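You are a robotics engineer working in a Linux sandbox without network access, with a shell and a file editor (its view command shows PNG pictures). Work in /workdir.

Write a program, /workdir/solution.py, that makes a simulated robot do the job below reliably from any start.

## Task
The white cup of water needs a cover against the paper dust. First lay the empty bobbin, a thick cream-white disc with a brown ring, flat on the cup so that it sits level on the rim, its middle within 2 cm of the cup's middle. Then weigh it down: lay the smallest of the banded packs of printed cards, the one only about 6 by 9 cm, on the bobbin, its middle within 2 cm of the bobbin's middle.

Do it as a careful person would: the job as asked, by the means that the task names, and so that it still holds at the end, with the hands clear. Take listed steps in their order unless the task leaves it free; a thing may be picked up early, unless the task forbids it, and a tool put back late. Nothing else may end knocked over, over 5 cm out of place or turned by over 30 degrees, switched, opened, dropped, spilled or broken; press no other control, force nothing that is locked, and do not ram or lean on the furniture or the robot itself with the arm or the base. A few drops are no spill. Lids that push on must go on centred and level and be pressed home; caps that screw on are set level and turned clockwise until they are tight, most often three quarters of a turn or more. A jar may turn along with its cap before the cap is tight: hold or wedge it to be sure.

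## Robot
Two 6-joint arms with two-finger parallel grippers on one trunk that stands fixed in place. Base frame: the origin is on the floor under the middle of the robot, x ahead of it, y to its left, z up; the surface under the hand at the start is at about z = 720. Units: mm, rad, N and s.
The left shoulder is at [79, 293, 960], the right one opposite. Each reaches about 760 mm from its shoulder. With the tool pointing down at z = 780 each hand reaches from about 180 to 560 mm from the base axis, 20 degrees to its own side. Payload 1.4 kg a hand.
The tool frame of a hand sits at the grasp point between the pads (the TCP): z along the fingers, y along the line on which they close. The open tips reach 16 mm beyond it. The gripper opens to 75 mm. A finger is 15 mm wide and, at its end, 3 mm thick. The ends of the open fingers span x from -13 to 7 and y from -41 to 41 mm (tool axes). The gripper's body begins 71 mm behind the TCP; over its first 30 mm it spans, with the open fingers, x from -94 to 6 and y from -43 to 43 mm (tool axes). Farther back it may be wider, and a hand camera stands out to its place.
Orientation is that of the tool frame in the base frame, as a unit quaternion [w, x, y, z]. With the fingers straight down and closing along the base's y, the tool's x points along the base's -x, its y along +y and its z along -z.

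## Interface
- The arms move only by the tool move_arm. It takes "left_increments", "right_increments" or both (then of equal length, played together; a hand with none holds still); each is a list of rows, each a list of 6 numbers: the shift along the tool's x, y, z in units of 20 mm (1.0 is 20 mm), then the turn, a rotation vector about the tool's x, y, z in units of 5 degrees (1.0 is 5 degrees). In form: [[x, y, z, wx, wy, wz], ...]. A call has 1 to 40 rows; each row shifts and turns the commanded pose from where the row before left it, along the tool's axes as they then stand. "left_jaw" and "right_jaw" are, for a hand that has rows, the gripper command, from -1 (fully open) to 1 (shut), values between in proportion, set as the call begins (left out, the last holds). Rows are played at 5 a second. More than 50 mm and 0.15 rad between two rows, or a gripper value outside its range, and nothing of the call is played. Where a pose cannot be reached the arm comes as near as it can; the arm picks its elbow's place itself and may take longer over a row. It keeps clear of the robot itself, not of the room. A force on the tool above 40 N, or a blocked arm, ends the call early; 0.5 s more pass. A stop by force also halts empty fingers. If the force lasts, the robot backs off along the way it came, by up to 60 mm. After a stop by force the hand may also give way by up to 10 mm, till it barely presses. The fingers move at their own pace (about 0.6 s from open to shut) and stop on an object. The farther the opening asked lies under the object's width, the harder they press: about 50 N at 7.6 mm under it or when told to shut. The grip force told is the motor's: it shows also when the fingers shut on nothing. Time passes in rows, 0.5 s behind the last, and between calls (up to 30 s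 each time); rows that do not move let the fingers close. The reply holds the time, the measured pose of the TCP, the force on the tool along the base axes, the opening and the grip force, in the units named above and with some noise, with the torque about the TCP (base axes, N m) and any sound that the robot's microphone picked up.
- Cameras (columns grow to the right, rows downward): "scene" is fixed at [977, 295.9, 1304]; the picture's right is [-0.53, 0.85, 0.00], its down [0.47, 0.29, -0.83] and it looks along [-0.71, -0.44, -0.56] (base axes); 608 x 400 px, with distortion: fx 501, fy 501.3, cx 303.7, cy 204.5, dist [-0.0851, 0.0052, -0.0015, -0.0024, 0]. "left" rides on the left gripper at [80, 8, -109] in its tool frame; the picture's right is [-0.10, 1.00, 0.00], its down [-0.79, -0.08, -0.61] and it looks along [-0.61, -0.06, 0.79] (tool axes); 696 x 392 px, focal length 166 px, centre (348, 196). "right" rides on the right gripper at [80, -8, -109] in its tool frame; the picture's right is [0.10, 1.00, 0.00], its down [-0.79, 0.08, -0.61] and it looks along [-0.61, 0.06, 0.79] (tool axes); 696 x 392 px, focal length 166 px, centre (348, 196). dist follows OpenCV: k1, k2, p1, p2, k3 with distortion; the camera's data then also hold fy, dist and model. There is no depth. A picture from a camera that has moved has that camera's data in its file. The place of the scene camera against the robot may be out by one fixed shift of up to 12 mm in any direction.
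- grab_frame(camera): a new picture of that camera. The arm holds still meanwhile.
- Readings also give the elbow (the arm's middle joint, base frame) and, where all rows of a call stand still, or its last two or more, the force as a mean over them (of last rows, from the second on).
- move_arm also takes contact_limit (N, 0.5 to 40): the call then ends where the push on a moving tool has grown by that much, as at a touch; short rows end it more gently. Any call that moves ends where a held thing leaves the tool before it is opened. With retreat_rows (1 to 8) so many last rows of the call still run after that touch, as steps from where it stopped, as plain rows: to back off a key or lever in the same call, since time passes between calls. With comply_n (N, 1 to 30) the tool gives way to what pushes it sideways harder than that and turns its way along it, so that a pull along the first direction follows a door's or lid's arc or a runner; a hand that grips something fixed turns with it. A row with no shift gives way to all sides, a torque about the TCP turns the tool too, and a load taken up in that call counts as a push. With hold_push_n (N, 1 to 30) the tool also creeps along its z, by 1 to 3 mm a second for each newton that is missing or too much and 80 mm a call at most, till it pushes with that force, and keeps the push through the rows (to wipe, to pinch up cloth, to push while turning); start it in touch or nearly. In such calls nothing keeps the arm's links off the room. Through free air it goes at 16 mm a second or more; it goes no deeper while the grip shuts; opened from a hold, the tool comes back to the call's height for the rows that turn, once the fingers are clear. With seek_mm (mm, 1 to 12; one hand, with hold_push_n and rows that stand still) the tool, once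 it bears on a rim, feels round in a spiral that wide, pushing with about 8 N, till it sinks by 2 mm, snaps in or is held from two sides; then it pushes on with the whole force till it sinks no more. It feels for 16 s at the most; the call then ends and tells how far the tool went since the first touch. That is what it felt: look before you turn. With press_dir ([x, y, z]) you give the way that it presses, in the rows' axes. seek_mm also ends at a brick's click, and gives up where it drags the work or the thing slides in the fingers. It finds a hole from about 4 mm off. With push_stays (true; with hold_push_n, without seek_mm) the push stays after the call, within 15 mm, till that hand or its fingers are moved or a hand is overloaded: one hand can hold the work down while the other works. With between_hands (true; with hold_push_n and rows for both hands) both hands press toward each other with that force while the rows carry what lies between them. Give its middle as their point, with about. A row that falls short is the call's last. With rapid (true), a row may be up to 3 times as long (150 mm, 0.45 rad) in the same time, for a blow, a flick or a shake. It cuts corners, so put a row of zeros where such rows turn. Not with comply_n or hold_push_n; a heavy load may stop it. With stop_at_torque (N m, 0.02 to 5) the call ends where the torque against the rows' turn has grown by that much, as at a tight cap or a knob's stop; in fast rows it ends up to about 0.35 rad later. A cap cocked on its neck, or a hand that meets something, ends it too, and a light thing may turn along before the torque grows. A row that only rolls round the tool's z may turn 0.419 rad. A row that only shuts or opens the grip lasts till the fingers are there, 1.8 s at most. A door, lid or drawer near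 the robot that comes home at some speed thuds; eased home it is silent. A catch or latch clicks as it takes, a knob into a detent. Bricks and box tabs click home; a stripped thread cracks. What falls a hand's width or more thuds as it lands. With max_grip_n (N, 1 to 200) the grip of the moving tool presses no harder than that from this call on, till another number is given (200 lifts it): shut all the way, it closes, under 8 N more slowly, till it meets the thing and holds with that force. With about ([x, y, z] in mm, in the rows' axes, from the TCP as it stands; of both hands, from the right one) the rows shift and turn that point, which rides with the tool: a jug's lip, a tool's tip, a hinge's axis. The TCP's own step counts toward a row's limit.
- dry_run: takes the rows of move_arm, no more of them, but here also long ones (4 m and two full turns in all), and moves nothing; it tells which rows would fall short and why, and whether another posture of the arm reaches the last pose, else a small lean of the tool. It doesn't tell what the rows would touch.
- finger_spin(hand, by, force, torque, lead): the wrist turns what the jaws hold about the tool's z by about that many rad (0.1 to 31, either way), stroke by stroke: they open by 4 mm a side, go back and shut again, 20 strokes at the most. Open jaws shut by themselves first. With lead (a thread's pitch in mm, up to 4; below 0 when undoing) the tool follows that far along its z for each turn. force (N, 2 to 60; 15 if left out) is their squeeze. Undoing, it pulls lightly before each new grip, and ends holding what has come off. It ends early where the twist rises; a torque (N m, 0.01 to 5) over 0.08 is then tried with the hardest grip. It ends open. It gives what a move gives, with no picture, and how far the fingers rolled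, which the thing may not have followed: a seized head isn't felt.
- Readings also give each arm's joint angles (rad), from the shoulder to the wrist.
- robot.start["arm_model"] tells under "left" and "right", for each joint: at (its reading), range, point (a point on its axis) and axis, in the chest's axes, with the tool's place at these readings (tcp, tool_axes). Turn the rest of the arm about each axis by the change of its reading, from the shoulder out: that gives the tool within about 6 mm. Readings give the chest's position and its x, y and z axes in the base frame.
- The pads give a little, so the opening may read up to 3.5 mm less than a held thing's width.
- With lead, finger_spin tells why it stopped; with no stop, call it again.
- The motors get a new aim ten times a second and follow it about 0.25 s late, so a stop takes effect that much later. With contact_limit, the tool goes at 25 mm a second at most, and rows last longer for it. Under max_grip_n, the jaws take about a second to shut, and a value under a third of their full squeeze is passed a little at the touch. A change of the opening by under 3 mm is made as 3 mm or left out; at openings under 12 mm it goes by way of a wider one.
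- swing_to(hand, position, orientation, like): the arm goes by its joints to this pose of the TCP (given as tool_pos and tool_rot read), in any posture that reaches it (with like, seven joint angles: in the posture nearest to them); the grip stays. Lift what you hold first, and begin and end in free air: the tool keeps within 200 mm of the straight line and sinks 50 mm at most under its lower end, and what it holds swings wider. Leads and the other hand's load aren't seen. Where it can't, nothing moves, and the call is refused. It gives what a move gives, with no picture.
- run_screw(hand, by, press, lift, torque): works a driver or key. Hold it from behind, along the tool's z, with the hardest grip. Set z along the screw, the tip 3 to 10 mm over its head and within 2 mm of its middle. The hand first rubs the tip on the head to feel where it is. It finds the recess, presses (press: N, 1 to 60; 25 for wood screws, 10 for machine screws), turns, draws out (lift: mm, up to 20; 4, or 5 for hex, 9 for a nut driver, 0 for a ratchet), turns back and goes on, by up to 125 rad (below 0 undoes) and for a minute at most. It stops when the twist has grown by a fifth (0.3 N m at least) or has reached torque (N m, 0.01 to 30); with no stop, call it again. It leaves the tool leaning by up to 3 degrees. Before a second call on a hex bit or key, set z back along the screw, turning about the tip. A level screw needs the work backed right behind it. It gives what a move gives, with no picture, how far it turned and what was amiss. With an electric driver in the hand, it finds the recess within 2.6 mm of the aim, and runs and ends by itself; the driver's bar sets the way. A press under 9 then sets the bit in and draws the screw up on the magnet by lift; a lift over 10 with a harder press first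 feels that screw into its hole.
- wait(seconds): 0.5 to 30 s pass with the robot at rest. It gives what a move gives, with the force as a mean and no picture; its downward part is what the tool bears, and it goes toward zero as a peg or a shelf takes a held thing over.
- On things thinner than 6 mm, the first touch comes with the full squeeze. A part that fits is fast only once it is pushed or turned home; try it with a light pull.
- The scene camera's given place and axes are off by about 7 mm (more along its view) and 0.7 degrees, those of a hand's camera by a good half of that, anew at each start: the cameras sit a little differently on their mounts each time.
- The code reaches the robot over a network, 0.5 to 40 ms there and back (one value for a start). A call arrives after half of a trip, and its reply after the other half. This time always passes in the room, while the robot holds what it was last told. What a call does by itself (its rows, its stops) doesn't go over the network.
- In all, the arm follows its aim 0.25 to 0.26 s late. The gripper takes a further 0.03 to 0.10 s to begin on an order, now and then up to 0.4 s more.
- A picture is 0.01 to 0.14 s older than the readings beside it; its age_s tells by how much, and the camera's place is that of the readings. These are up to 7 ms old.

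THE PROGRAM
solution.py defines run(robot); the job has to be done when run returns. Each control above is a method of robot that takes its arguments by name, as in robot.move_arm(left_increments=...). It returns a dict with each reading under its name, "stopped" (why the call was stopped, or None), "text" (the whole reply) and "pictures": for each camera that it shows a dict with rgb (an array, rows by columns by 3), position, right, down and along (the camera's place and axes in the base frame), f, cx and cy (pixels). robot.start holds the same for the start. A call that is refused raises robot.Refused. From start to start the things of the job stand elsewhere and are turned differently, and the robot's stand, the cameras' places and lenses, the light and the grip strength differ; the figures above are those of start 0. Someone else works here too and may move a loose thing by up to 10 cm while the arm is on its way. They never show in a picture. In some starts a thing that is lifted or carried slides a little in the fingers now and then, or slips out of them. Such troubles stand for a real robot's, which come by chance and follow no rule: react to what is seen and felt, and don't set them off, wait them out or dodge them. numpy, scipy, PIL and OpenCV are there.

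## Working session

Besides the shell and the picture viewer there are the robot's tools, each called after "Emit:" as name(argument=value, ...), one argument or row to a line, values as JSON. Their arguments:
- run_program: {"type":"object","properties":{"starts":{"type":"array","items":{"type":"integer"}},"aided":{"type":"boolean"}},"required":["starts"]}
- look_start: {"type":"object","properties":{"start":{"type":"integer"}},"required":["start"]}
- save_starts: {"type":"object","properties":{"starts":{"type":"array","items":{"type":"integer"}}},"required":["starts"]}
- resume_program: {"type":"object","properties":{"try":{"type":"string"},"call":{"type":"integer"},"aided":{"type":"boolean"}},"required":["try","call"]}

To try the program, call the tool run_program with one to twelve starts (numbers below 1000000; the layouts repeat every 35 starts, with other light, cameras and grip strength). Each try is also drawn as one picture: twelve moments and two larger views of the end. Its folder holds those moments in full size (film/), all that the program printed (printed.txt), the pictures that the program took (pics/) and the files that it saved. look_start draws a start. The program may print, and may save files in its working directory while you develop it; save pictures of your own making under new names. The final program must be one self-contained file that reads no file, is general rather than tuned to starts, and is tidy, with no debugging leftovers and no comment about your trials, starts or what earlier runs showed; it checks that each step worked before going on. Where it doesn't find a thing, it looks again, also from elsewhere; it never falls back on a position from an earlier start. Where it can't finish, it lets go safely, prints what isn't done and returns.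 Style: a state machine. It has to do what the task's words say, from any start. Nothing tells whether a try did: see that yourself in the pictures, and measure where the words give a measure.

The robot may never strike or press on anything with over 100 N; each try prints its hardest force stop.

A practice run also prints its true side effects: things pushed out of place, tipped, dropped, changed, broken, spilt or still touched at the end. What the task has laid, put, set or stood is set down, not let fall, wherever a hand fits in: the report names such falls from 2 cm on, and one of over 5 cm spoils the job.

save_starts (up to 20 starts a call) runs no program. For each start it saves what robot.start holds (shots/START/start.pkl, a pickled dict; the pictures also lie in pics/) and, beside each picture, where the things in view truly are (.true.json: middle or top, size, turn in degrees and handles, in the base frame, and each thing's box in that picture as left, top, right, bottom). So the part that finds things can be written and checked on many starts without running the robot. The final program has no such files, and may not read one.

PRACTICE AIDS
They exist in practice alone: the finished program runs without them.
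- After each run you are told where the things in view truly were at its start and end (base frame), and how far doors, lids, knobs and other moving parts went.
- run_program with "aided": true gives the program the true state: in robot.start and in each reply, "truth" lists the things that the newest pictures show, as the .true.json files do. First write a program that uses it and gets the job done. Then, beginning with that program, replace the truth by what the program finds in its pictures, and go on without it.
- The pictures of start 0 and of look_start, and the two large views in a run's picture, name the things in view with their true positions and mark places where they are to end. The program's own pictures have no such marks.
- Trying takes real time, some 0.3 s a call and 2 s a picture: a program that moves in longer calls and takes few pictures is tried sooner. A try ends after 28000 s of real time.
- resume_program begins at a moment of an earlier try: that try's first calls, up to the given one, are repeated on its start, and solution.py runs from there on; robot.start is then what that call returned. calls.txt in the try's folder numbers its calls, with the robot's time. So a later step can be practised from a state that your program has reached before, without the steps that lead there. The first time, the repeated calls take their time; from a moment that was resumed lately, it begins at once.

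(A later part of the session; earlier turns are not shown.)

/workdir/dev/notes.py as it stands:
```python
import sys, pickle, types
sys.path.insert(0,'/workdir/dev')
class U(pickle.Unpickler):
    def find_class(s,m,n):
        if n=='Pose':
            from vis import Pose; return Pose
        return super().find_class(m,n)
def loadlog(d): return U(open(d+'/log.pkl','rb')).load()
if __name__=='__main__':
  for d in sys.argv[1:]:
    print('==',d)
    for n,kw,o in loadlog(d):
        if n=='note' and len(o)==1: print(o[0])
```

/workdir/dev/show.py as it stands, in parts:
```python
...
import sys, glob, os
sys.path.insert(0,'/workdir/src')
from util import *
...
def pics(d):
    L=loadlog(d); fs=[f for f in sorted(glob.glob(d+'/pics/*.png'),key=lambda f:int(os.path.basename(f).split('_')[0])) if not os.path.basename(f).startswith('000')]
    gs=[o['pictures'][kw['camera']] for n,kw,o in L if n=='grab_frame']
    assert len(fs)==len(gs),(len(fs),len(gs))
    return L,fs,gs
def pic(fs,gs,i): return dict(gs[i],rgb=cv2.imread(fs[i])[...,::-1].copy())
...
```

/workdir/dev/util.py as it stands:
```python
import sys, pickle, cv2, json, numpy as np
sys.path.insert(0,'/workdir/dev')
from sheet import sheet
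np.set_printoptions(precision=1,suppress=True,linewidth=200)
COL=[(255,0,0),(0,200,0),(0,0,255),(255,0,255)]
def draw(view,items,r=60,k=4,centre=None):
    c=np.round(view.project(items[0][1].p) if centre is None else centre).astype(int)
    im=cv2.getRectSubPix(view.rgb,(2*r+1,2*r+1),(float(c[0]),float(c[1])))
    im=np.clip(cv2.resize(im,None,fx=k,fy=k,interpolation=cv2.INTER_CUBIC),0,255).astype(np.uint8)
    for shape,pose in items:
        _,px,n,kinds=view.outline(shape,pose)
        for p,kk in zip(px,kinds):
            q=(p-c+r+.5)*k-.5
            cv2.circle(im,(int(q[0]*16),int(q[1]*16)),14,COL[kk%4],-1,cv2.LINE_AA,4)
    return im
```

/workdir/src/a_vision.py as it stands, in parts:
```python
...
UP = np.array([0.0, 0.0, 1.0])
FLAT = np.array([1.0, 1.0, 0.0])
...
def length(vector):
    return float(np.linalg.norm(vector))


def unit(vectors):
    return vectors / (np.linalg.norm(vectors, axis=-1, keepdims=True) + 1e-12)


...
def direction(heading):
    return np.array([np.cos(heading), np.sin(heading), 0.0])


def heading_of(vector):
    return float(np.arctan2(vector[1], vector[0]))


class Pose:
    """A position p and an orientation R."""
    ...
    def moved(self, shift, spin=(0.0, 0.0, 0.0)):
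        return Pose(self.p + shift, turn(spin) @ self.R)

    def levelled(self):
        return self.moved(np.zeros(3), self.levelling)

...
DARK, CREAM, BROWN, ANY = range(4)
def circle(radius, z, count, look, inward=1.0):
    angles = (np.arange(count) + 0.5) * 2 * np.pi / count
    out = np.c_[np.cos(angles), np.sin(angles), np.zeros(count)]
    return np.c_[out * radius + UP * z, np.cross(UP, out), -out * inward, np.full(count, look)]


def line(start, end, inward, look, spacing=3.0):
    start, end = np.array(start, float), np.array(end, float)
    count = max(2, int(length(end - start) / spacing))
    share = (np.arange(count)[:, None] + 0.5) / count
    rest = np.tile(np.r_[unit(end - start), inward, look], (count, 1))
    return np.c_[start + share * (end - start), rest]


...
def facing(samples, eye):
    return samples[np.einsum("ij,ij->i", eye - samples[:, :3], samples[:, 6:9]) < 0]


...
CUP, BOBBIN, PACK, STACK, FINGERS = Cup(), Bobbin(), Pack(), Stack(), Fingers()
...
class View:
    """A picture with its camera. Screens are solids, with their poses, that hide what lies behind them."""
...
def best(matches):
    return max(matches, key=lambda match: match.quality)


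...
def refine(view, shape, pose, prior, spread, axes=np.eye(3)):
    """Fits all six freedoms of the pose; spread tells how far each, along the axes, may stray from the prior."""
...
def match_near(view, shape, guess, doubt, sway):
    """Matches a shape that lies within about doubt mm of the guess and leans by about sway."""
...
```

```bash
cd /workdir; python3 dev/notes.py runs/013_start13 | cut -c1-170 | grep -v -E "search|follow" | sed -n 6,24p; python3 dev/show.py runs/013_start13 4 3 4 5 6 7 8 10 11
```

```text
# approach call 1
  -- picture 1 right call 5 E[448 -85 733] t0 W[695 -79 758] t0 S[541 161 735] t0
     fit bobbin q0.90 [446.3 -98.8 714.6] d [ -4.1 -13.4 -18.4] lean [ 3.  -3.7] doubt 35.0
   grip bobbin right h28 t55.5 o0 cost 16.6 spot None twist [-0.6 -4.7  0.7] mount q0.61
# reach_in call 5
  -- picture 2 right call 7 E[448 -85 733] t0 W[695 -79 758] t0 S[541 161 735] t0
     fit bobbin q0.75 [454.7 -89.4 717.8] d [-2.4  0.5  0.7] lean [-0.1  0.3] doubt 12.0
  -- picture 3 right call 11 E[448 -85 733] t0 W[695 -79 758] t0 S[541 161 735] t0
     fit bobbin q0.54 [453.3 -89.  718.1] d [-1.   0.5  0.5] lean [ 0.3 -0.4] doubt 6.0
  -- picture 4 right call 15 E[448 -85 733] t0 W[695 -79 758] t0 S[541 161 735] t0
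     fit bobbin q0.55 [452.8 -88.7 718.5] d [-0.8  0.2  0.1] lean [-0.2  0.4] doubt 6.0
  -- picture 5 right call 18 E[448 -85 733] t0 W[695 -79 758] t0 S[541 161 735] t0
     fit bobbin q0.63 [452.5 -88.7 718.4] d [-0.1 -0.   0.1] lean [-0.1  0.1] doubt 6.0
  -- picture 6 right call 22 E[448 -84 733] t0 W[695 -79 758] t0 S[541 161 735] t0
     fit bobbin q0.56 [463.2 -81.8 715.9] d [10.7  7.  -2.4] lean [-0.2 -0.1] doubt 6.0
# grasp call 24
# lift call 25
  -- picture 7 right call 28 E[449 -82 759] t0 W[695 -79 758] t0 S[541 161 735] t0
     fit bobbin q0.37 [468.5 -79.9 741.1] d [3.4 2.  0.2] lean [ 1.  -0.9] held
```

View /workdir/view/m.png

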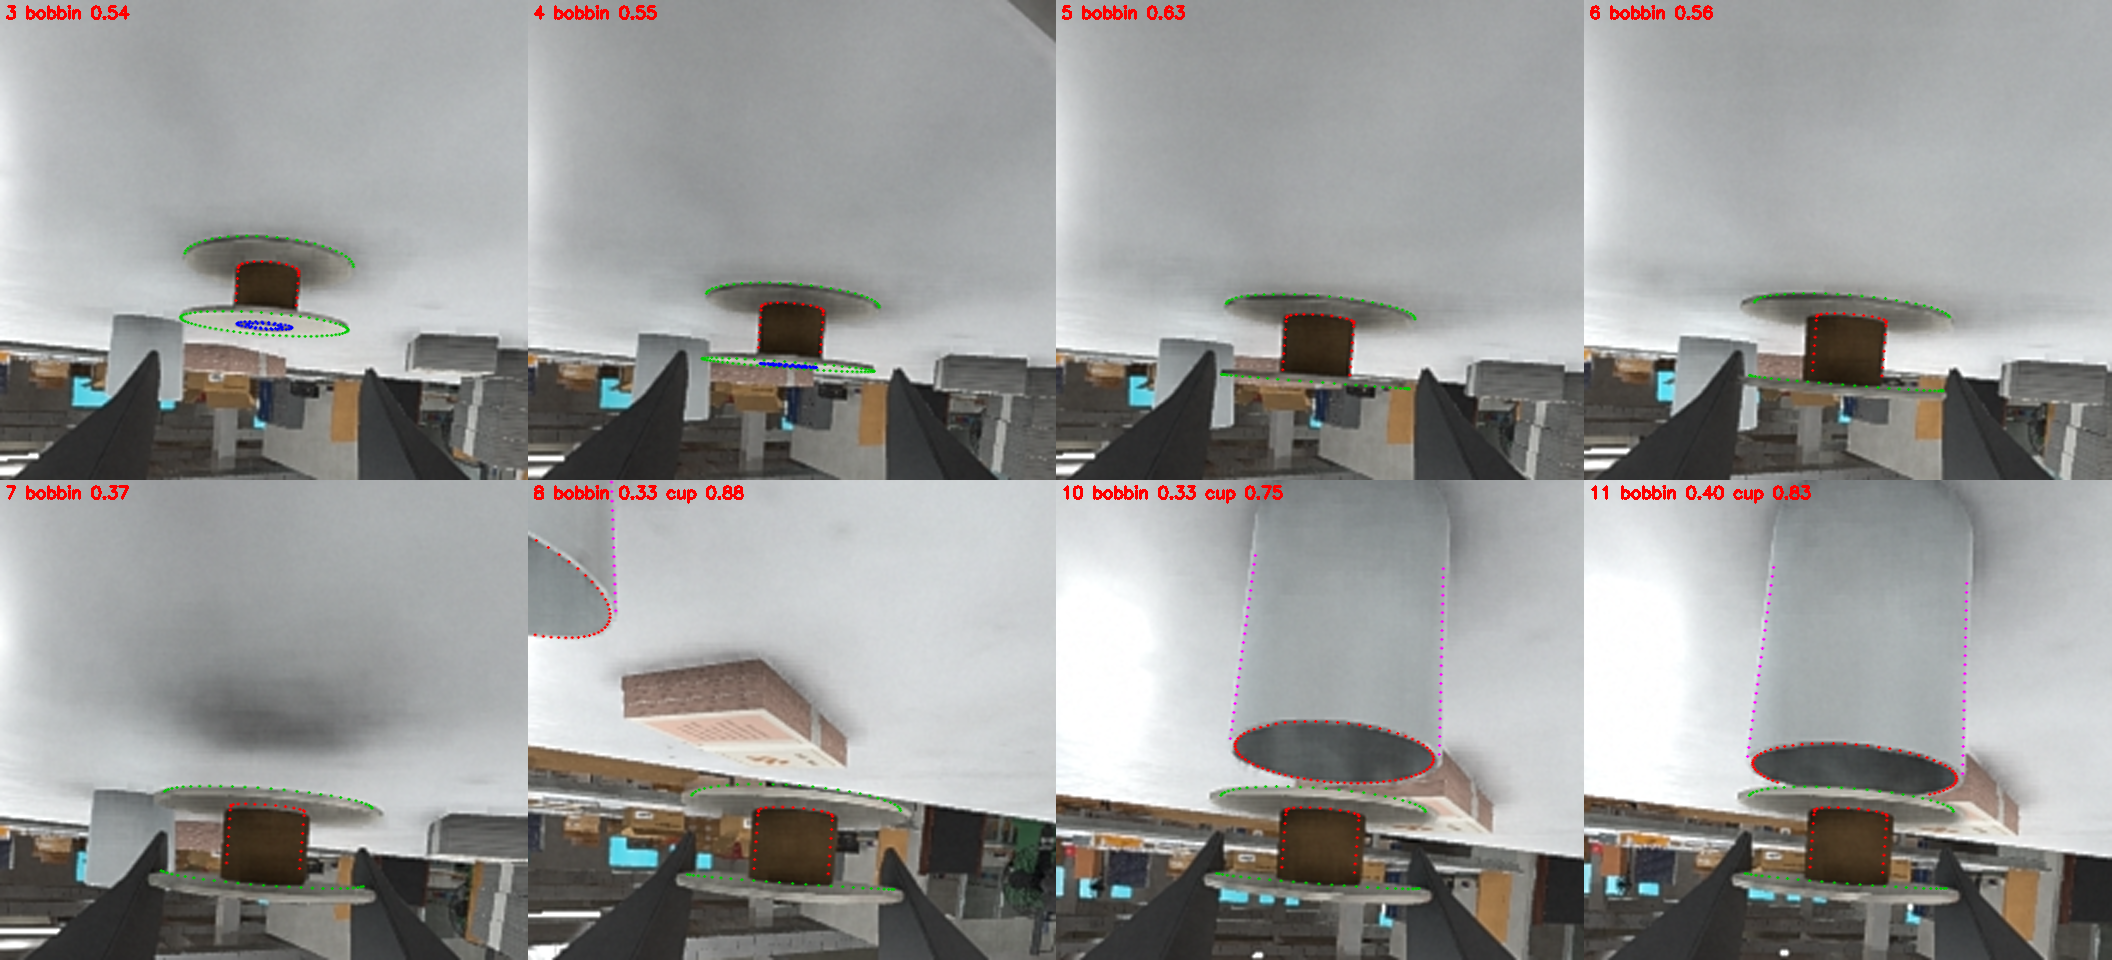

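```bash
cd /workdir/dev; cat > t18.py <<'E'
import sys, glob, collections
sys.path.insert(0,'/workdir/src')
from util import *
from show import pics, pic
import a_vision as A
from a_vision import *
R=[];H=[]
for d in sorted(glob.glob('../runs/01[0123]_*')):
    L,fs,gs=pics(d); state=None; G=collections.defaultdict(list); ref=None
    for n,kw,o in L:
        if n=='note' and o[0].startswith('# '): state=o[0].split()[1]; k=0
        if n!='fit' or o['name'] not in('bobbin','cup') or 'empty' not in o['truth']: continue
        def view():
            v=View(pic(fs,gs,o['grab']),Pose(*o['cam'])); v.screens=[(s,Pose(p,Rm)) for s,p,Rm in o['screens']]; return v
        c=np.array(o['truth']['empty']['centre'])
        if state=='reach_in' and o['name']=='bobbin':
            if k==1 and o['q']>0.4: ref=(Pose(*o['pose']).levelled(),c)
            if k==0: ref=None
            if k>=2 and ref is not None and np.linalg.norm(c-ref[1])<4:
                el=(o['cam'][0][2]-ref[0].p[2])
                if el<45 or k==4: R.append((d[8:],o['grab'],view(),ref[0].moved(c-ref[1]),o['sway'],el))
            k+=1
        if state=='aim': G[o['grab']].append((o,view() if o['name']=='bobbin' else None))
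    for g,f in G.items():
        if [x[0]['name'] for x in f]!=['bobbin','cup'] or f[1][0]['q']<0.55 or 'wetti' not in f[1][0]['truth']: continue
        (a,v),(b,_)=f; rel=np.array(a['truth']['empty']['centre'])-a['truth']['wetti']['centre']
        if np.linalg.norm(rel[:2])>40 or rel[2]>85: continue
        u=unit((b['pose'][0]-a['cam'][0])*FLAT); fix=(4*u-2*UP) if d[8:11]!='013' else 0
        true=Pose(b['pose'][0]+fix+rel,a['pose'][1]); H.append((d[8:],g,v,true,u,a['cam'][0][2]-true.p[2]))
print(len(R),len(H))
def make(sp,nf,both,far):
    def edges(self,eye):
        side=1.0 if eye[2]>=0 else -1.0; top=side*self.half
        n=nf if abs(eye[2])<self.half+0.15*length(eye) else 64
        ratio=self.core/length(eye[:2]); spread=np.arccos(min(ratio,1)); sides=[direction(heading_of(eye)+s*spread) for s in(-1,1)]
        rows=[circle(self.radius,top,n,CREAM),facing(circle(self.radius,-top,n,CREAM),eye),circle(self.core,-side*self.waist,24,DARK),
              *[line(o*self.core-UP*self.waist,o*self.core+UP*self.waist,-o,DARK,sp) for o in sides],
              circle(self.ring[1],top,28,BROWN),circle(self.ring[0],top,20,BROWN,inward=-1.0)]
        if both: rows.append(circle(self.core,side*self.waist,24,DARK))
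        return np.vstack(rows)
    return edges
for par in eval(sys.argv[1]):
    type(BOBBIN).edges=make(*par[:3],0); BOBBIN.core=par[3]
    out=collections.defaultdict(list)
    for d,g,v,ref,sway,el in R:
        m=match_near(v,BOBBIN,ref,6.0,sway); e=m.pose.p-ref.p; u=unit((ref.p-v.pose.p)*FLAT)
        out['reach low' if el<30 else 'reach high'].append((e@u,e[2],m.quality))
    for d,g,v,true,u,el in H:
        ax=np.c_[u,np.cross(UP,u),UP]
        m=best([refine(v,BOBBIN,true.moved(u*s),true.moved(u*s),[3,.7,3,.01,.06,.01],ax) for s in(-10,-5,0,5,10)]); e=m.pose.p-true.p
        out['held low' if el<30 else 'held high'].append((e@u,e[2],m.quality))
    print(par)
    for k in sorted(out):
        a=np.array(out[k]); print('   ',k,len(a),'along %.1f sd %.1f'%(a[:,0].mean(),a[:,0].std()),'n>6:',(abs(a[:,0])>6).sum(),'z %.1f'%a[:,1].mean(),'q min %.2f med %.2f'%(a[:,2].min(),np.median(a[:,2])))
E
python3 t18.py "[(3,64,0,13.2),(1,64,0,13.2),(1,64,1,13.2)]" > /tmp/a.txt & python3 t18.py "[(1,32,1,13.2),(0.7,32,1,13.2),(1,32,1,13.5)]" > /tmp/b.txt; wait; cat /tmp/a.txt /tmp/b.txt
```

```text
bash:  5023 Killed                     python3 t18.py "[(1,32,1,13.2),(0.7,32,1,13.2),(1,32,1,13.5)]" > /tmp/b.txt
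```

```bash
cd /workdir; wc -l src/*.py; cat src/a_vision.py
```

```text
  484 src/a_vision.py
  283 src/b_arm.py
  428 src/c_job.py
 1195 total
"""Covers the cup with the bobbin, then weighs the bobbin down with the small pack of cards.

Things are found by matching their edges in a picture: roughly by the scene camera, then
closely by the camera of the hand that works on them. Lengths are in mm, angles in rad.
"""

import itertools
from dataclasses import dataclass

import cv2
import numpy as np
from scipy.spatial.transform import Rotation

UP = np.array([0.0, 0.0, 1.0])
FLAT = np.array([1.0, 1.0, 0.0])
TABLE = 720.0
WORK_AREA = np.array([[200.0, -650.0], [900.0, 650.0]])


# ---------------------------------------------------------------- geometry

def length(vector):
    return float(np.linalg.norm(vector))


def unit(vectors):
    return vectors / (np.linalg.norm(vectors, axis=-1, keepdims=True) + 1e-12)


def turn(vector):
    return cv2.Rodrigues(np.asarray(vector, float))[0]


def turn_of(matrix):
    return Rotation.from_matrix(matrix).as_rotvec()


def direction(heading):
    return np.array([np.cos(heading), np.sin(heading), 0.0])


def heading_of(vector):
    return float(np.arctan2(vector[1], vector[0]))


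class Pose:
    """A position p and an orientation R."""

    def __init__(self, p, R=None):
        self.p = np.array(p, float)
        self.R = np.eye(3) if R is None else np.array(R, float)

    def __matmul__(self, other):
        return Pose(self.p + self.R @ other.p, self.R @ other.R)

    def inverse(self):
        return Pose(-self.R.T @ self.p, self.R.T)

    def apply(self, points):
        return points @ self.R.T + self.p

    def local(self, points):
        return (points - self.p) @ self.R

    def moved(self, shift, spin=(0.0, 0.0, 0.0)):
        return Pose(self.p + shift, turn(spin) @ self.R)

    def levelled(self):
        return self.moved(np.zeros(3), self.levelling)

    def at_height(self, z):
        return Pose(np.r_[self.p[:2], z], self.R)

    @property
    def levelling(self):
        """The turn that would set this pose's z upright."""
        axis = np.cross(self.R[:, 2], UP)
        return unit(axis) * np.arctan2(length(axis), self.R[2, 2])


def prism(radius, low, high, sides=20):
    """An upright convex solid, as the normals and offsets of its faces."""
    normals = [direction(2 * np.pi * side / sides) for side in range(sides)]
    return np.vstack([normals, UP, -UP]), np.r_[np.full(sides, radius), high, -low]


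def block(half):
    return np.vstack([np.eye(3), -np.eye(3)]), np.r_[half, half]


def hidden(solid, eye, points):
    """Which of the points the convex solid hides from the eye."""
    normals, offsets = solid
    rate = (points - eye) @ normals.T
    rate = np.where(np.abs(rate) < 1e-9, 1e-9, rate)
    share = (offsets - normals @ eye) / rate
    enter = np.where(rate < 0, share, 0.0).max(1)
    leave = np.where(rate > 0, share, 1.0).min(1)
    return np.maximum(enter, 0.0) < np.minimum(leave, 1.0)


# ---------------------------------------------------------------- shapes
# An edge is a list of samples: point, tangent, inward direction, and the look of its inner side.

DARK, CREAM, BROWN, ANY = range(4)


def circle(radius, z, count, look, inward=1.0):
    angles = (np.arange(count) + 0.5) * 2 * np.pi / count
    out = np.c_[np.cos(angles), np.sin(angles), np.zeros(count)]
    return np.c_[out * radius + UP * z, np.cross(UP, out), -out * inward, np.full(count, look)]


def line(start, end, inward, look, spacing=3.0):
    start, end = np.array(start, float), np.array(end, float)
    count = max(2, int(length(end - start) / spacing))
    share = (np.arange(count)[:, None] + 0.5) / count
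    rest = np.tile(np.r_[unit(end - start), inward, look], (count, 1))
    return np.c_[start + share * (end - start), rest]


def flanks(radius, low, high, eye, look, taper=0.0):
    """The two side outlines of an upright round body whose radius is given at its top."""
    ratio = (radius + taper * (eye[2] - high)) / max(length(eye[:2]), 1e-6)
    spread = np.arccos(np.clip(ratio, -1.0, 1.0))
    foot = radius - taper * (high - low)
    sides = [direction(heading_of(eye) + sign * spread) for sign in (-1, 1)]
    return np.vstack([line(out * foot + UP * low, out * radius + UP * high, -out, look) for out in sides])


def facing(samples, eye):
    return samples[np.einsum("ij,ij->i", eye - samples[:, :3], samples[:, 6:9]) < 0]


class Round:
    """A thing that stands upright and looks alike from all sides."""

    yaws = (0.0,)

    def distance(self, points):
        beyond = np.c_[np.linalg.norm(points[:, :2], axis=1) - self.radius, np.abs(points[:, 2]) - self.half]
        return np.linalg.norm(np.maximum(beyond, 0.0), axis=1)


class Cup(Round):
    name = "cup"
    half, radius, bore, taper = 37.5, 37.5, 35.6, 0.057
    solids = ()
    hull = prism(radius, -half, half)

    def edges(self, eye):
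        outside = flanks(self.radius, 8 - self.half, self.half, eye, ANY, self.taper)
        if eye[2] < self.half + 5:
            return outside
        water = circle(self.bore - self.taper * self.half, 0.0, 48, DARK)
        at_rim = water[:, :2] + (eye[:2] - water[:, :2]) * self.half / eye[2]
        water = water[np.linalg.norm(at_rim, axis=1) < self.bore - 2]
        return np.vstack([outside, water, circle(self.bore, self.half, 72, DARK)])


class Bobbin(Round):
    name = "bobbin"
    half, radius, waist, core, ring = 13.0, 36.0, 11.0, 13.2, (7.7, 12.0)
    solids = (prism(radius - 0.8, waist, half - 0.1), prism(radius - 0.8, 0.1 - half, -waist - 0.1),
              prism(core - 0.5, 1 - half, half - 1))
    hull = prism(radius + 1, -half - 1, half + 1)
    # The bobbin nearly fills the open fingers, so they run in from the side around its upper flange.
    width, squeeze, overhangs = 72.0, 12.0, (0.0,)
    way_in = ((36.0, 65.0), (33.0, 32.0), (30.0, 11.0), (15.0, 5.0), (0.0, 0.0))

    def edges(self, eye):
        side = 1.0 if eye[2] >= 0 else -1.0
        top = side * self.half
        return np.vstack([circle(self.radius, top, 64, CREAM),
                          facing(circle(self.radius, -top, 64, CREAM), eye),
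                          circle(self.core, -side * self.waist, 24, DARK),
                          flanks(self.core, -self.waist, self.waist, eye, DARK),
                          circle(self.ring[1], top, 28, BROWN),
                          circle(self.ring[0], top, 20, BROWN, inward=-1.0)])


class Pack:
    name = "pack"
    size = np.array([45.0, 30.0, 15.0])
    half, band, panel = 15.0, 14.5, (14.5, 40.6, 26.4)
    yaws = tuple(np.arange(24) * np.pi / 12)
    solids = (block(size - 0.3),)
    hull = block(size + 1)
    width, squeeze, overhangs = 60.0, 45.0, (4.0, 14.0, 24.0)
    way_in = ((22.0, 68.0), (8.0, 34.0), (0.0, 0.0))

    def distance(self, points):
        return np.linalg.norm(np.maximum(np.abs(points) - self.size, 0.0), axis=1)

    def edges(self, eye):
        axes, top = np.eye(3), (2, 1.0)
        faces = list(itertools.product(range(3), (1.0, -1.0)))
        seen = [(axis, sign) for axis, sign in faces if sign * eye[axis] > self.size[axis] + 0.03 * length(eye)]
        # From low down, the pack stands out against the room rather than against the pale table.
        side_look = DARK if eye[2] > self.half + 0.2 * length(eye) else ANY
        rows = []
        for face, other in itertools.product(seen, faces):
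            if face[0] == other[0] or (other in seen and other != top):
                continue
            along = 3 - face[0] - other[0]
            middle = (axes[face[0]] * face[1] + axes[other[0]] * other[1]) * self.size
            run = axes[along] * (self.size[along] - 1.0)
            border = line(middle - run, middle + run, -axes[other[0]] * other[1], CREAM if face == top else side_look)
            border[np.abs(border[:, 0]) < self.band, 9] = ANY
            rows.append(border)
        for (axis, sign), end in itertools.product(seen, (1.0, -1.0)):
            if axis == 1:
                middle = np.array([end * self.band, sign * self.size[1], 0.0])
                rows.append(line(middle - UP * (self.half - 2), middle + UP * (self.half - 2), axes[0] * end, DARK))
        if top in seen:
            (a, b, w), z = self.panel, self.half
            rows += [line((a, -w, z), (a, w, z), axes[0], DARK), line((b, -w, z), (b, w, z), -axes[0], DARK),
                     line((a, w, z), (b, w, z), -axes[1], DARK), line((a, -w, z), (b, -w, z), axes[1], DARK)]
        return np.vstack(rows) if rows else np.zeros((0, 10))


class Stack(Pack):
    """The large packs, which lie on one another and are only to be kept clear of."""

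    name = "stack"
    size = np.array([75.0, 55.0, 60.0])
    half, panel = 60.0, (17.5, 68.0, 48.2)
    solids = (block(size - 0.3),)


class Fingers:
    """The open fingers, in the tool frame."""

    gap = 38.1
    inner = ((4.0, 15.4), (-4.5, 15.8), (-10.0, 10.8), (-19.0, 0.3), (-33.0, -21.5))
    outer = ((2.7, 11.0), (4.3, 3.0), (5.5, -5.0), (8.3, -16.0), (13.1, -27.0), (19.3, -42.0))
    yaws = (0.0,)
    solids = ()

    def edges(self, eye):
        rows = []
        for side in (1.0, -1.0):
            inner = [(x, side * self.gap, z) for x, z in self.inner]
            outer = [(6.0, side * (self.gap + y), z) for y, z in self.outer]
            rows += [line(a, b, (0, side, 0), DARK, 1.5) for a, b in zip(inner, inner[1:])]
            rows += [line(a, b, (0, -side, 0), DARK, 1.5) for a, b in zip(outer, outer[1:])]
        return np.vstack(rows)

    @staticmethod
    def hulls(opening):
        offsets = np.array([0.5 - opening / 2, 8.5 + opening / 2, 8.0, 20.5, 18.0, 200.0])
        return [(np.array([[0, -side, 0], [0, side, 0.36], [1, 0, 0], [-1, 0, 0.8], UP, -UP]), offsets)
                for side in (1.0, -1.0)]


CUP, BOBBIN, PACK, STACK, FINGERS = Cup(), Bobbin(), Pack(), Stack(), Fingers()


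# ---------------------------------------------------------------- pictures

def camera_pose(picture):
    axes = np.c_[picture["right"], picture["down"], picture["along"]]
    return Pose(picture["position"], Rotation.from_matrix(axes).as_matrix())


def likeness(slopes, normals, looks):
    """The strength of the wanted kind of edge across the normals, and a score for it from 0 to 1."""
    nx, ny = normals[..., 0], normals[..., 1]
    light, light_along = slopes[..., 0] * nx + slopes[..., 1] * ny, slopes[..., 1] * nx - slopes[..., 0] * ny
    warm, warm_along = slopes[..., 2] * nx + slopes[..., 3] * ny, slopes[..., 3] * nx - slopes[..., 2] * ny
    strength = np.choose(looks, [-light, 0.7 * np.abs(light) + 1.5 * warm, 0.7 * (warm - light), np.abs(light)])
    strength = np.maximum(strength, 0.0)
    clutter = 6 * light_along ** 2 + 3 * warm_along ** 2 + 0.012 ** 2
    return strength, strength ** 2 / (strength ** 2 + clutter)


class View:
    """A picture with its camera. Screens are solids, with their poses, that hide what lies behind them."""

    PAD = 100

    def __init__(self, picture, pose):
        self.pose = pose
        self.screens = []
        self.focal = np.array([picture["f"], picture.get("fy", picture["f"])])
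        self.centre = np.array([picture["cx"], picture["cy"]]) - 0.5
        self.dist = picture.get("dist")
        rgb = np.asarray(picture["rgb"], np.float32)
        light = rgb.mean(2)
        pale = (light >= np.percentile(light, 55)) & (np.ptp(rgb, axis=2) < 0.22 * light)
        rgb = rgb / np.maximum(np.median(rgb[pale] if pale.any() else rgb.reshape(-1, 3), axis=0), 1)
        self.light = rgb.mean(2)
        self.size = np.array(light.shape[::-1])
        channels = (cv2.GaussianBlur(self.light, (0, 0), 0.7), cv2.GaussianBlur(rgb[..., 0] - rgb[..., 2], (0, 0), 1))
        self.slopes = np.dstack([cv2.Sobel(channel, cv2.CV_32F, dx, 1 - dx, ksize=1) / 2
                                 for channel in channels for dx in (1, 0)])
        self.vote_maps = {}

    def project(self, points):
        local = self.pose.local(points)
        xy = local[..., :2] / np.maximum(local[..., 2:], 1e-3)
        if self.dist is not None:
            k1, k2, p1, p2, k3 = self.dist
            x, y = xy[..., 0], xy[..., 1]
            r2 = np.minimum(x * x + y * y, 2.0)
            gain = 1 + r2 * (k1 + r2 * (k2 + r2 * k3))
            xy = np.stack([x * gain + 2 * p1 * x * y + p2 * (r2 + 2 * x * x),
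                           y * gain + 2 * p2 * x * y + p1 * (r2 + 2 * y * y)], -1)
        return xy * self.focal + self.centre

    def ray(self, pixel):
        """The line of sight through a pixel, scaled to a depth of 1."""
        xy = (pixel - self.centre) / self.focal
        for _ in range(0 if self.dist is None else 5):
            xy = xy + (pixel - self.project(self.pose.apply(np.r_[xy, 1.0]))) / self.focal
        return self.pose.R @ np.r_[xy, 1.0]

    def slid_to(self, pose, z):
        """The pose, slid along its line of sight to the height z."""
        sight = pose.p - self.pose.p
        return Pose(self.pose.p + sight * (z - self.pose.p[2]) / sight[2], pose.R)

    def inside(self, pixels, margin=3):
        return ((pixels >= margin) & (pixels <= self.size - 1 - margin)).all(-1)

    def outline(self, shape, pose):
        """The shape's unhidden edge samples: their points, pixels, inward normals in the picture and looks."""
        eye = pose.local(self.pose.p)
        rows = shape.edges(eye)
        for solid in shape.solids:
            rows = rows[~hidden(solid, eye, rows[:, :3])]
        for solid, place in self.screens:
            rows = rows[~hidden(solid, place.local(self.pose.p), place.local(pose.apply(rows[:, :3])))]
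        points = rows[:, :3]
        pixels = self.project(pose.apply(points))
        along = self.project(pose.apply(points + 0.2 * rows[:, 3:6])) - pixels
        inward = self.project(pose.apply(points + 0.2 * rows[:, 6:9])) - pixels
        normals = unit(along)[:, ::-1] * [1.0, -1.0]
        normals[(normals * inward).sum(1) < 0] *= -1
        return points, pixels, normals, rows[:, 9].astype(int)

    @staticmethod
    def sample(image, pixels):
        pixels = pixels.astype(np.float32)
        return cv2.remap(image, pixels[..., 0], pixels[..., 1], cv2.INTER_LINEAR, borderMode=cv2.BORDER_REPLICATE)

    def votes(self, look, sector):
        """A padded map of the scores of one kind of edge that faces one of 16 ways."""
        if (look, sector) not in self.vote_maps:
            score = likeness(self.slopes, direction(sector * np.pi / 8).astype(np.float32), look)[1]
            score = cv2.GaussianBlur(cv2.dilate(score.astype(np.float32), np.ones((3, 3))), (0, 0), 0.8)
            self.vote_maps[look, sector] = np.pad(score, self.PAD)
        return self.vote_maps[look, sector]


# ---------------------------------------------------------------- matching

@dataclass
class Match:
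    pose: Pose
    quality: float


NO_MATCH = Match(Pose(np.zeros(3)), 0.0)


def best(matches):
    return max(matches, key=lambda match: match.quality)


def slide(view, shape, pose, reach):
    """Shifts the shape's outline by up to reach pixels to where it fits best."""
    _, pixels, normals, looks = view.outline(shape, pose)
    keep = view.inside(pixels, reach + 1 - view.PAD)
    if keep.sum() < 20:
        return Match(pose, 0.0)
    sectors = np.round(np.arctan2(normals[:, 1], normals[:, 0]) * 8 / np.pi).astype(int) % 16
    corners = np.round(pixels[keep]).astype(int) + view.PAD - reach
    span = 2 * reach + 1
    total = np.zeros((span, span), np.float32)
    for (u, v), sector, look in zip(corners, sectors[keep], looks[keep]):
        total += view.votes(look, sector)[v:v + span, u:u + span]
    v, u = np.unravel_index(total.argmax(), total.shape)
    ray = view.ray(view.project(pose.p) + [u - reach, v - reach])
    return Match(Pose(view.pose.p + ray * view.pose.local(pose.p)[2], pose.R), total.max() / len(pixels))


def nearest_edges(view, pixels, normals, looks, reach):
    """For each sample, where along its normal the picture's edge lies, and that edge's score."""
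    steps = np.arange(-reach - 0.5, reach + 0.51, 0.5)
    probes = pixels[:, None] + normals[:, None] * steps[:, None]
    along = normals[:, None, ::-1] * [1.0, -1.0]
    slopes = sum(view.sample(view.slopes, probes + along * k) for k in (-1, 0, 1)) / 3
    strength, score = likeness(slopes, normals[:, None], looks[:, None])
    before, here, after = strength[:, :-2], strength[:, 1:-1], strength[:, 2:]
    score = np.where((here >= before) & (here > after), score[:, 1:-1], 0.0)
    peak = (score * here ** 0.3 * np.exp(-0.5 * (steps[1:-1] / reach) ** 2)).argmax(1)
    before, here, after, score = (values[np.arange(len(peak)), peak] for values in (before, here, after, score))
    offset = steps[peak + 1] + 0.25 * np.clip((before - after) / np.minimum(before - 2 * here + after, -1e-9), -1, 1)
    return (pixels * normals).sum(1) + offset, score


def refine(view, shape, pose, prior, spread, axes=np.eye(3)):
    """Fits all six freedoms of the pose; spread tells how far each, along the axes, may stray from the prior."""
    axes = np.kron(np.eye(2), axes)
    stiffness = axes @ np.diag(1.0 / np.square(spread)) @ axes.T
    for reach in (4, 3, 2, 2, 1.5, 1.5):
        samples = view.outline(shape, pose)
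        shown = view.inside(samples[1])
        if shown.sum() < 20:
            return Match(pose, 0.0)
        points, pixels, normals, looks = (values[shown] for values in samples)
        target, score = nearest_edges(view, pixels, normals, looks, reach)
        for _ in range(3):
            world = pose.apply(points)
            pixels = view.project(world)
            miss = target - (pixels * normals).sum(1)
            pull = np.stack([((view.project(world + 0.1 * axis) - pixels) * normals).sum(1) / 0.1
                             for axis in np.eye(3)], 1)
            jacobian = np.c_[pull, np.cross(world - pose.p, pull)]
            weight = 2 * score / (1 + (miss / (0.3 * reach)) ** 2) ** 2
            strayed = np.r_[pose.p - prior.p, turn_of(pose.R @ prior.R.T)]
            step = np.linalg.solve(jacobian.T @ (jacobian * weight[:, None]) + stiffness,
                                   jacobian.T @ (weight * miss) - stiffness @ strayed)
            pose = pose.moved(step[:3], step[3:])
    agreement = score * np.exp(-0.5 * (miss / 0.8) ** 2)
    return Match(pose, float(agreement.sum() / max(shown.sum(), 0.7 * len(shown))))


def match_near(view, shape, guess, doubt, sway):
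    """Matches a shape that lies within about doubt mm of the guess and leans by about sway."""
    sight = guess.p - view.pose.p
    reach = int(np.clip(view.focal[0] * (1.2 * doubt / length(sight) + sway), 6, 48))
    stretches = 1 + doubt / length(sight) * np.linspace(-1, 1, 5 if doubt > 8 else 3)
    pitches = (-1.5 * sway, 0.0, 1.5 * sway) if sway > 0.02 else (0.0,)
    yaws = (-0.08, 0.0, 0.08) if len(shape.yaws) > 1 else (0.0,)
    rough = [slide(view, shape, guess.moved(sight * (stretch - 1), view.pose.R[:, 0] * pitch + UP * yaw), reach)
             for stretch, pitch, yaw in itertools.product(stretches, pitches, yaws)]
    rough.sort(key=lambda match: -match.quality)
    spread = [doubt, doubt, doubt, sway, sway, 0.1]
    return best([refine(view, shape, pose, guess, spread) for pose in [guess] + [m.pose for m in rough[:4]]])


def match_held(view, shape, tool, in_hand):
    """Matches a thing in the fingers, which keep it centred and square but may let it slide down and pitch."""
    held = tool @ in_hand
    spread = [3.0, 0.7, 3.0, 0.01, 0.06, 0.01]
    stayed = refine(view, shape, held, held, spread, tool.R)
    slides = [held.moved(-drop * UP, pitch * tool.R[:, 1])
              for drop, pitch in itertools.product(np.arange(4.0, 29.0, 4.0), (-0.17, 0.0, 0.17))]
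    slid = best([refine(view, shape, pose, pose, spread, tool.R) for pose in slides])
    return slid if slid.quality > stayed.quality + 0.08 else stayed


def search(view, shape, z, sway):
    """The best matches in the whole picture of a level shape whose middle is at the height z."""
    pitch = int(0.11 * view.focal[0])
    rough = []
    for pixel in itertools.product(*(range(pitch // 3, size + pitch // 3, pitch) for size in view.size)):
        ray = view.ray(np.array(pixel, float))
        depth = (z - view.pose.p[2]) / min(ray[2], -1e-6)
        spot = view.pose.p + ray * depth
        if 60 < depth < 3.5 * view.focal[0] and in_work_area(spot):
            rough += [slide(view, shape, Pose(spot, turn(UP * yaw)), int(0.6 * pitch) + 1) for yaw in shape.yaws]
    poses = []
    for match in sorted(rough, key=lambda match: -match.quality):
        if len(poses) < 6 and all(length(match.pose.p - other.p) > 15 or length(match.pose.R - other.R) > 0.5
                                  for other in poses):
            poses.append(view.slid_to(match.pose, z))
    return [refine(view, shape, pose, pose, [15, 15, 15, sway, sway, 0.2]) for pose in poses]


def in_work_area(point):
    return bool(np.all((WORK_AREA[0] < point[:2]) & (point[:2] < WORK_AREA[1])))


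def bare(view, point, radius=80.0):
    """Whether the view shows nothing but plain table around the point."""
    steps = np.arange(-radius, radius + 1, 4.0)
    patch = np.stack(np.meshgrid(point[0] + steps, point[1] + steps, [TABLE]), -1)[:, :, 0]
    pixels = view.project(patch)
    if not in_work_area(point) or not view.inside(pixels).all():
        return False
    return bool(view.sample(view.light, pixels).min() > 0.7 and np.abs(view.sample(view.slopes, pixels)).max() < 0.04)
```

```bash
cd /workdir; cat src/b_arm.py
```

```text
# ---------------------------------------------------------------- arms

SEEN, TRACKED = 0.5, 0.33    # the least match quality for a first look at a thing, and for the looks after it
TRAVEL_HEIGHT = 940.0
TRUNK_FRONT = 195.0          # a hand's camera has to stay ahead of this x
LEAST_SLACK = 2.0
SHOULDER_OFFSET, WRIST_LINK = 20.0, 73.5
# Points in the tool frame: the fingers' lowest corner, where their pads take a thing, the camera, and the wrist.
FINGERTIP, PADS, CAMERA, WRIST = np.array([[6.0, 0, 16], [-2, 0, 4], [80, 0, -109], [-44, 0, -167]])
# Balls (x, y, z, radius) in the tool frame that cover the open fingers, their base plates, the body and the camera.
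HAND = np.array([(x, side * y, z, radius) for side in (1, -1) for x, y, z, radius in (
    (-3, 36, 8, 9), (-8, 38, -14, 14), (-15, 42, -42, 20),
    (-6, 54, -64, 13), (-32, 54, -64, 13), (-57, 54, -64, 13), (-82, 54, -66, 13), (-82, 33, -70, 13),
    (-82, 11, -75, 13), (-20, 22, -90, 28), (-70, 22, -90, 28), (45, 0, -115, 26), (80, 8, -112, 20))])


class Setback(Exception):
    """A step did not work."""


@dataclass
class Thing:
    shape: object
    pose: Pose
    quality: float = 0.0    # of its last match in a picture from the hand

    @property
    def top(self):
        return self.pose.p + UP * self.shape.half


def leaning(heading, tilt):
    """The tool's orientation with the fingers leaning outward by tilt and the camera below them."""
    ahead = direction(heading)
    z = np.sin(tilt) * ahead - np.cos(tilt) * UP
    x = -np.cos(tilt) * ahead - np.sin(tilt) * UP
    return np.c_[x, np.cross(z, x), z]


class Arm:
    """One arm with its gripper and camera.

    The readings of the tool's orientation are some degrees off. twist is the correction, measured
    on things that lie level, and sway is the doubt about it, which grows again with every long move.
    """

    def __init__(self, robot, side):
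        self.robot, self.side = robot, side
        self.reply = robot.start
        self.command = self.reading
        self.twist, self.sway = np.eye(3), 0.06
        self.shut = False
        self.mount = self.reading.inverse() @ camera_pose(robot.start["pictures"][side])
        self.mount_quality = SEEN
        joints = np.array(robot.start["arm_model"][side]["point"]) + robot.start["chest position"]
        self.base = np.r_[joints[0, :2], joints[1, 2]]
        self.span = length(joints[3] - joints[1]) + length(joints[4] - joints[3])

    @property
    def reading(self):
        w, x, y, z = self.reply[self.side + "_tool_rot"]
        return Pose(self.reply[self.side + "_tool_pos"], Rotation.from_quat([x, y, z, w]).as_matrix())

    @property
    def tool(self):
        return self.reading @ Pose(np.zeros(3), self.twist)

    @property
    def target(self):
        """The pose that the tool was last told to take."""
        return self.command @ Pose(np.zeros(3), self.twist)

    @property
    def opening(self):
        return self.reply[self.side + "_opening"]

    @property
    def holding(self):
        return self.shut and self.opening > 10

    @property
    def lag(self):
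        """How far the tool is from where it was told to be."""
        return self.reading.p - self.command.p

    def bearing(self, point):
        return heading_of(point - self.base)

    def command_for(self, tool):
        return Pose(tool.p, tool.R @ self.twist.T)

    def slack(self, command):
        """How much farther the arm could stretch at this commanded pose."""
        wrist = command.apply(WRIST)
        outward = unit((wrist - self.base) * FLAT)
        link = unit(outward * (outward @ command.R[:, 2]) + UP * command.R[2, 2])
        return self.span - length(wrist - WRIST_LINK * link - self.base - SHOULDER_OFFSET * outward)

    def within_reach(self, command):
        command = command.moved([max(0.0, TRUNK_FRONT - command.apply(CAMERA)[0]), 0.0, 0.0])
        for _ in range(3):
            command = command.moved(direction(self.bearing(command.p)) * min(0.0, self.slack(command) - LEAST_SLACK))
        return command

    def send(self, rows, **options):
        self.reply = self.robot.move_arm(**{self.side + "_increments": rows}, **options)

    def pause(self, seconds):
        self.reply = self.robot.wait(seconds=seconds)

    def set_jaws(self, shut, **options):
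        self.send([[0.0] * 6] * 5, **{self.side + "_jaw": 1.0 if shut else -1.0}, **options)
        self.shut = shut

    def play(self, command, step=30.0):
        """Takes the commanded pose along a straight line to a new one, or as near to it as the arm reaches."""
        command = self.within_reach(command)
        shift, spin = command.p - self.command.p, turn_of(self.command.R.T @ command.R)
        if length(shift) > 60:
            self.sway = max(self.sway, 0.04)
        count = int(np.clip(np.ceil(max(length(shift) / step, length(spin) / 0.1)), 1, 40))
        shift, spin = shift / count, spin / count
        self.send([np.r_[shift @ self.command.R @ turn(spin * row) / 20, np.degrees(spin) / 5].tolist()
                   for row in range(count)])
        fell_short = any("out of reach" in key for key in self.reply)
        self.command = self.reading if fell_short or self.reply["stopped"] else command
        if self.reply["stopped"]:
            raise Setback(self.reply["stopped"])

    def go(self, tool, step=30.0):
        self.play(self.command_for(tool), step)

    def rise(self):
        climb = TRAVEL_HEIGHT - self.tool.p[2]
        if climb > 15:
            self.go(self.tool.moved(UP * climb), step=20.0)

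    def travel(self, tool):
        """Goes to a pose over the top of everything on the table."""
        self.rise()
        self.go(tool.at_height(max(tool.p[2], TRAVEL_HEIGHT)))
        if tool.p[2] < TRAVEL_HEIGHT:
            self.go(tool)

    def nudge(self, shift, orientation=None, step=10.0):
        """A short step of the command. A hand that stays far behind its command has met something."""
        spin = np.zeros(3) if orientation is None else turn_of(orientation @ self.tool.R.T)
        self.play(self.command.moved(shift, 0.8 * spin * (length(spin) > 0.015)), step)
        if self.lag[2] > 22 or length(self.lag) > 45:
            self.play(self.reading, step=10.0)
            raise Setback("the hand is blocked")

    def follow(self, goal, step=8.0):
        """Leads the tool to a pose near by, making up after each step for what friction held back."""
        start = self.tool.p
        legs = max(1, int(np.ceil(length(goal.p - start) / step)))
        for leg in range(1, legs + 4):
            self.nudge(start + (goal.p - start) * min(leg / legs, 1.0) - self.tool.p, goal.R)
            miss = goal.p - self.tool.p
            if leg >= legs and length(miss) < 3.5 and abs(miss @ goal.R[:, 1]) < 1.2:
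                return

    def sink(self, rest, height):
        """One step down toward a height above the tool pose rest, keeping in line with it while still clear.

        Friction in the wrist makes any turn of the tool move it too, so near the end it is not turned.
        """
        miss = rest.p - self.tool.p
        gap = -miss[2]
        down = np.clip(0.5 * (gap - height), 2.5, 10.0)
        self.nudge(0.5 * miss * FLAT * (gap > 3) - down * UP, rest.R if gap > 22 else None)

    def touch_down(self, rest, above, below):
        """Sinks until a support stops the hand, at most so far above or below the tool pose rest."""
        gaps = [self.tool.p[2] - rest.p[2]]
        while gaps[-1] > -below:
            if len(gaps) > 3 and gaps[-4] - gaps[-1] < 2.5 and gaps[-1] < above and self.lag[2] > 4:
                self.nudge(4.0 * UP)
                return
            if len(gaps) > 100:
                raise Setback("the hand does not come down")
            self.sink(rest, above)
            gaps.append(self.tool.p[2] - rest.p[2])

    def view(self):
        """A picture from the hand. While the fingers are open, they show where its camera truly sits."""
        tool = self.tool
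        view = View(self.robot.grab_frame(camera=self.side)["pictures"][self.side], tool @ self.mount)
        if self.opening > 74:
            fingers = match_near(view, FINGERS, tool, 5.0, 0.007)
            if fingers.quality > self.mount_quality:
                self.mount, self.mount_quality = fingers.pose.inverse() @ view.pose, fingers.quality
                view.pose = tool @ self.mount
        view.screens = [(hull, tool) for hull in FINGERS.hulls(self.opening)]
        return view

    def sight(self, view, thing, doubt, least=SEEN):
        """Measures a level thing in a picture from the hand, if it is there. Its lean corrects twist and view."""
        match = match_near(view, thing.shape, thing.pose, doubt, self.sway)
        if match.quality < least or length(match.pose.p - thing.pose.p) > 2 * doubt + 400 * self.sway:
            return False
        tool = self.tool
        self.twist = self.twist @ turn(tool.R.T @ match.pose.levelling)
        self.sway = max(0.012, self.sway / 2)
        correction = self.tool @ tool.inverse()
        view.pose = correction @ view.pose
        view.screens = [(solid, correction @ place) for solid, place in view.screens]
        thing.pose, thing.quality = correction @ match.pose, match.quality
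        return True

    def track(self, view, thing, doubt):
        """Sights a thing once more. A match much poorer than the last one means that it has gone."""
        return self.sight(view, thing, doubt, max(TRACKED, 0.6 * thing.quality))


# ---------------------------------------------------------------- grips

BEST_TILT = np.radians(33.0)
TILTS = np.radians(np.r_[0.0, 11.0, 22.0, np.arange(33.0, 56.0, 1.5)])
HOLD_HEIGHT = 25.0          # over its underside, where the fingers cross a thing
TIP_GAP, CAMERA_GAP = 5.0, 22.0    # how far the fingertips and the camera stay over the surface
OVERLOOK = (40.0, 140.0)    # how far short of a thing, and how far above it, the hand first looks at it
ASIDE, STANDOFF, POISED = 95.0, 55.0, 42.0    # a held thing waits so far beside and above its support, then over it


@dataclass
class Grip:
    """A way to take a thing. overhang is how far short of its middle the fingers take it."""

    arm: Arm
    heading: float
    tilt: float
    overhang: float
    cost: float = 0.0

    def tool(self, shape, middle, station=(0.0, 0.0), heading=None):
        """The tool's pose at a station (so far short, so far above) by a thing with this middle."""
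        heading = self.heading if heading is None else heading
        hand = Pose(np.zeros(3), leaning(heading, self.tilt))
        tip, camera = HOLD_HEIGHT + hand.apply(np.array([FINGERTIP, CAMERA]) - PADS)[:, 2]
        deeper = min(tip - TIP_GAP, camera - CAMERA_GAP) / np.cos(self.tilt)
        short, above = station
        hold = middle + UP * (HOLD_HEIGHT - shape.half + above) - direction(heading) * (self.overhang + short)
        return Pose(hold - hand.apply(PADS - UP * deeper), hand.R)


def along_pack(pose, heading):
    """Of the two ways along the pack, the one nearer to the heading."""
    return heading + (heading_of(pose.R[:, 0]) - heading + np.pi / 2) % np.pi - np.pi / 2


def clearance(tool, things):
    """The least gap between the hand and the things or the trunk."""
    balls = tool.apply(HAND[:, :3])
    gaps = [thing.shape.distance(thing.pose.local(balls)) - HAND[:, 3] for thing in things]
    return float(np.min(gaps, initial=tool.apply(CAMERA)[0] - TRUNK_FRONT))


def choose_grip(arms, load, goal, others):
    """The best grip that takes the load and lays it with its middle at the goal, or None."""
    grips = []
    for arm in arms:
        bearing = arm.bearing(load.pose.p)
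        if load.shape is PACK:
            headings = [along_pack(load.pose, bearing)]
        else:
            headings = bearing + np.radians(np.arange(-75, 76, 15))
        for heading, tilt, overhang in itertools.product(headings, TILTS, load.shape.overhangs):
            grip = Grip(arm, heading, tilt, overhang)
            slack = arm.slack(arm.command_for(grip.tool(load.shape, goal, (0.0, 20.0), arm.bearing(goal))))
            if slack < (-25.0 if tilt == TILTS[-1] and load.shape is BOBBIN else 0.0):
                continue
            way_in = [grip.tool(load.shape, load.pose.p, station) for station in load.shape.way_in]
            slack_in = min(arm.slack(arm.command_for(tool)) for tool in way_in)
            gap = min(clearance(tool, others) for tool in way_in)
            if slack_in > LEAST_SLACK and gap > 0:
                slack = min(slack, slack_in)
                grip.cost = ((10 * (tilt - BEST_TILT)) ** 2 + (overhang / 9) ** 2 + 2 * (heading - bearing) ** 2
                             + (max(0.0, 30 - slack) / 6) ** 2 + (max(0.0, 25 - gap) / 5) ** 2 - slack / 500)
                grips.append(grip)
    return min(grips, key=lambda grip: grip.cost, default=None)
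```

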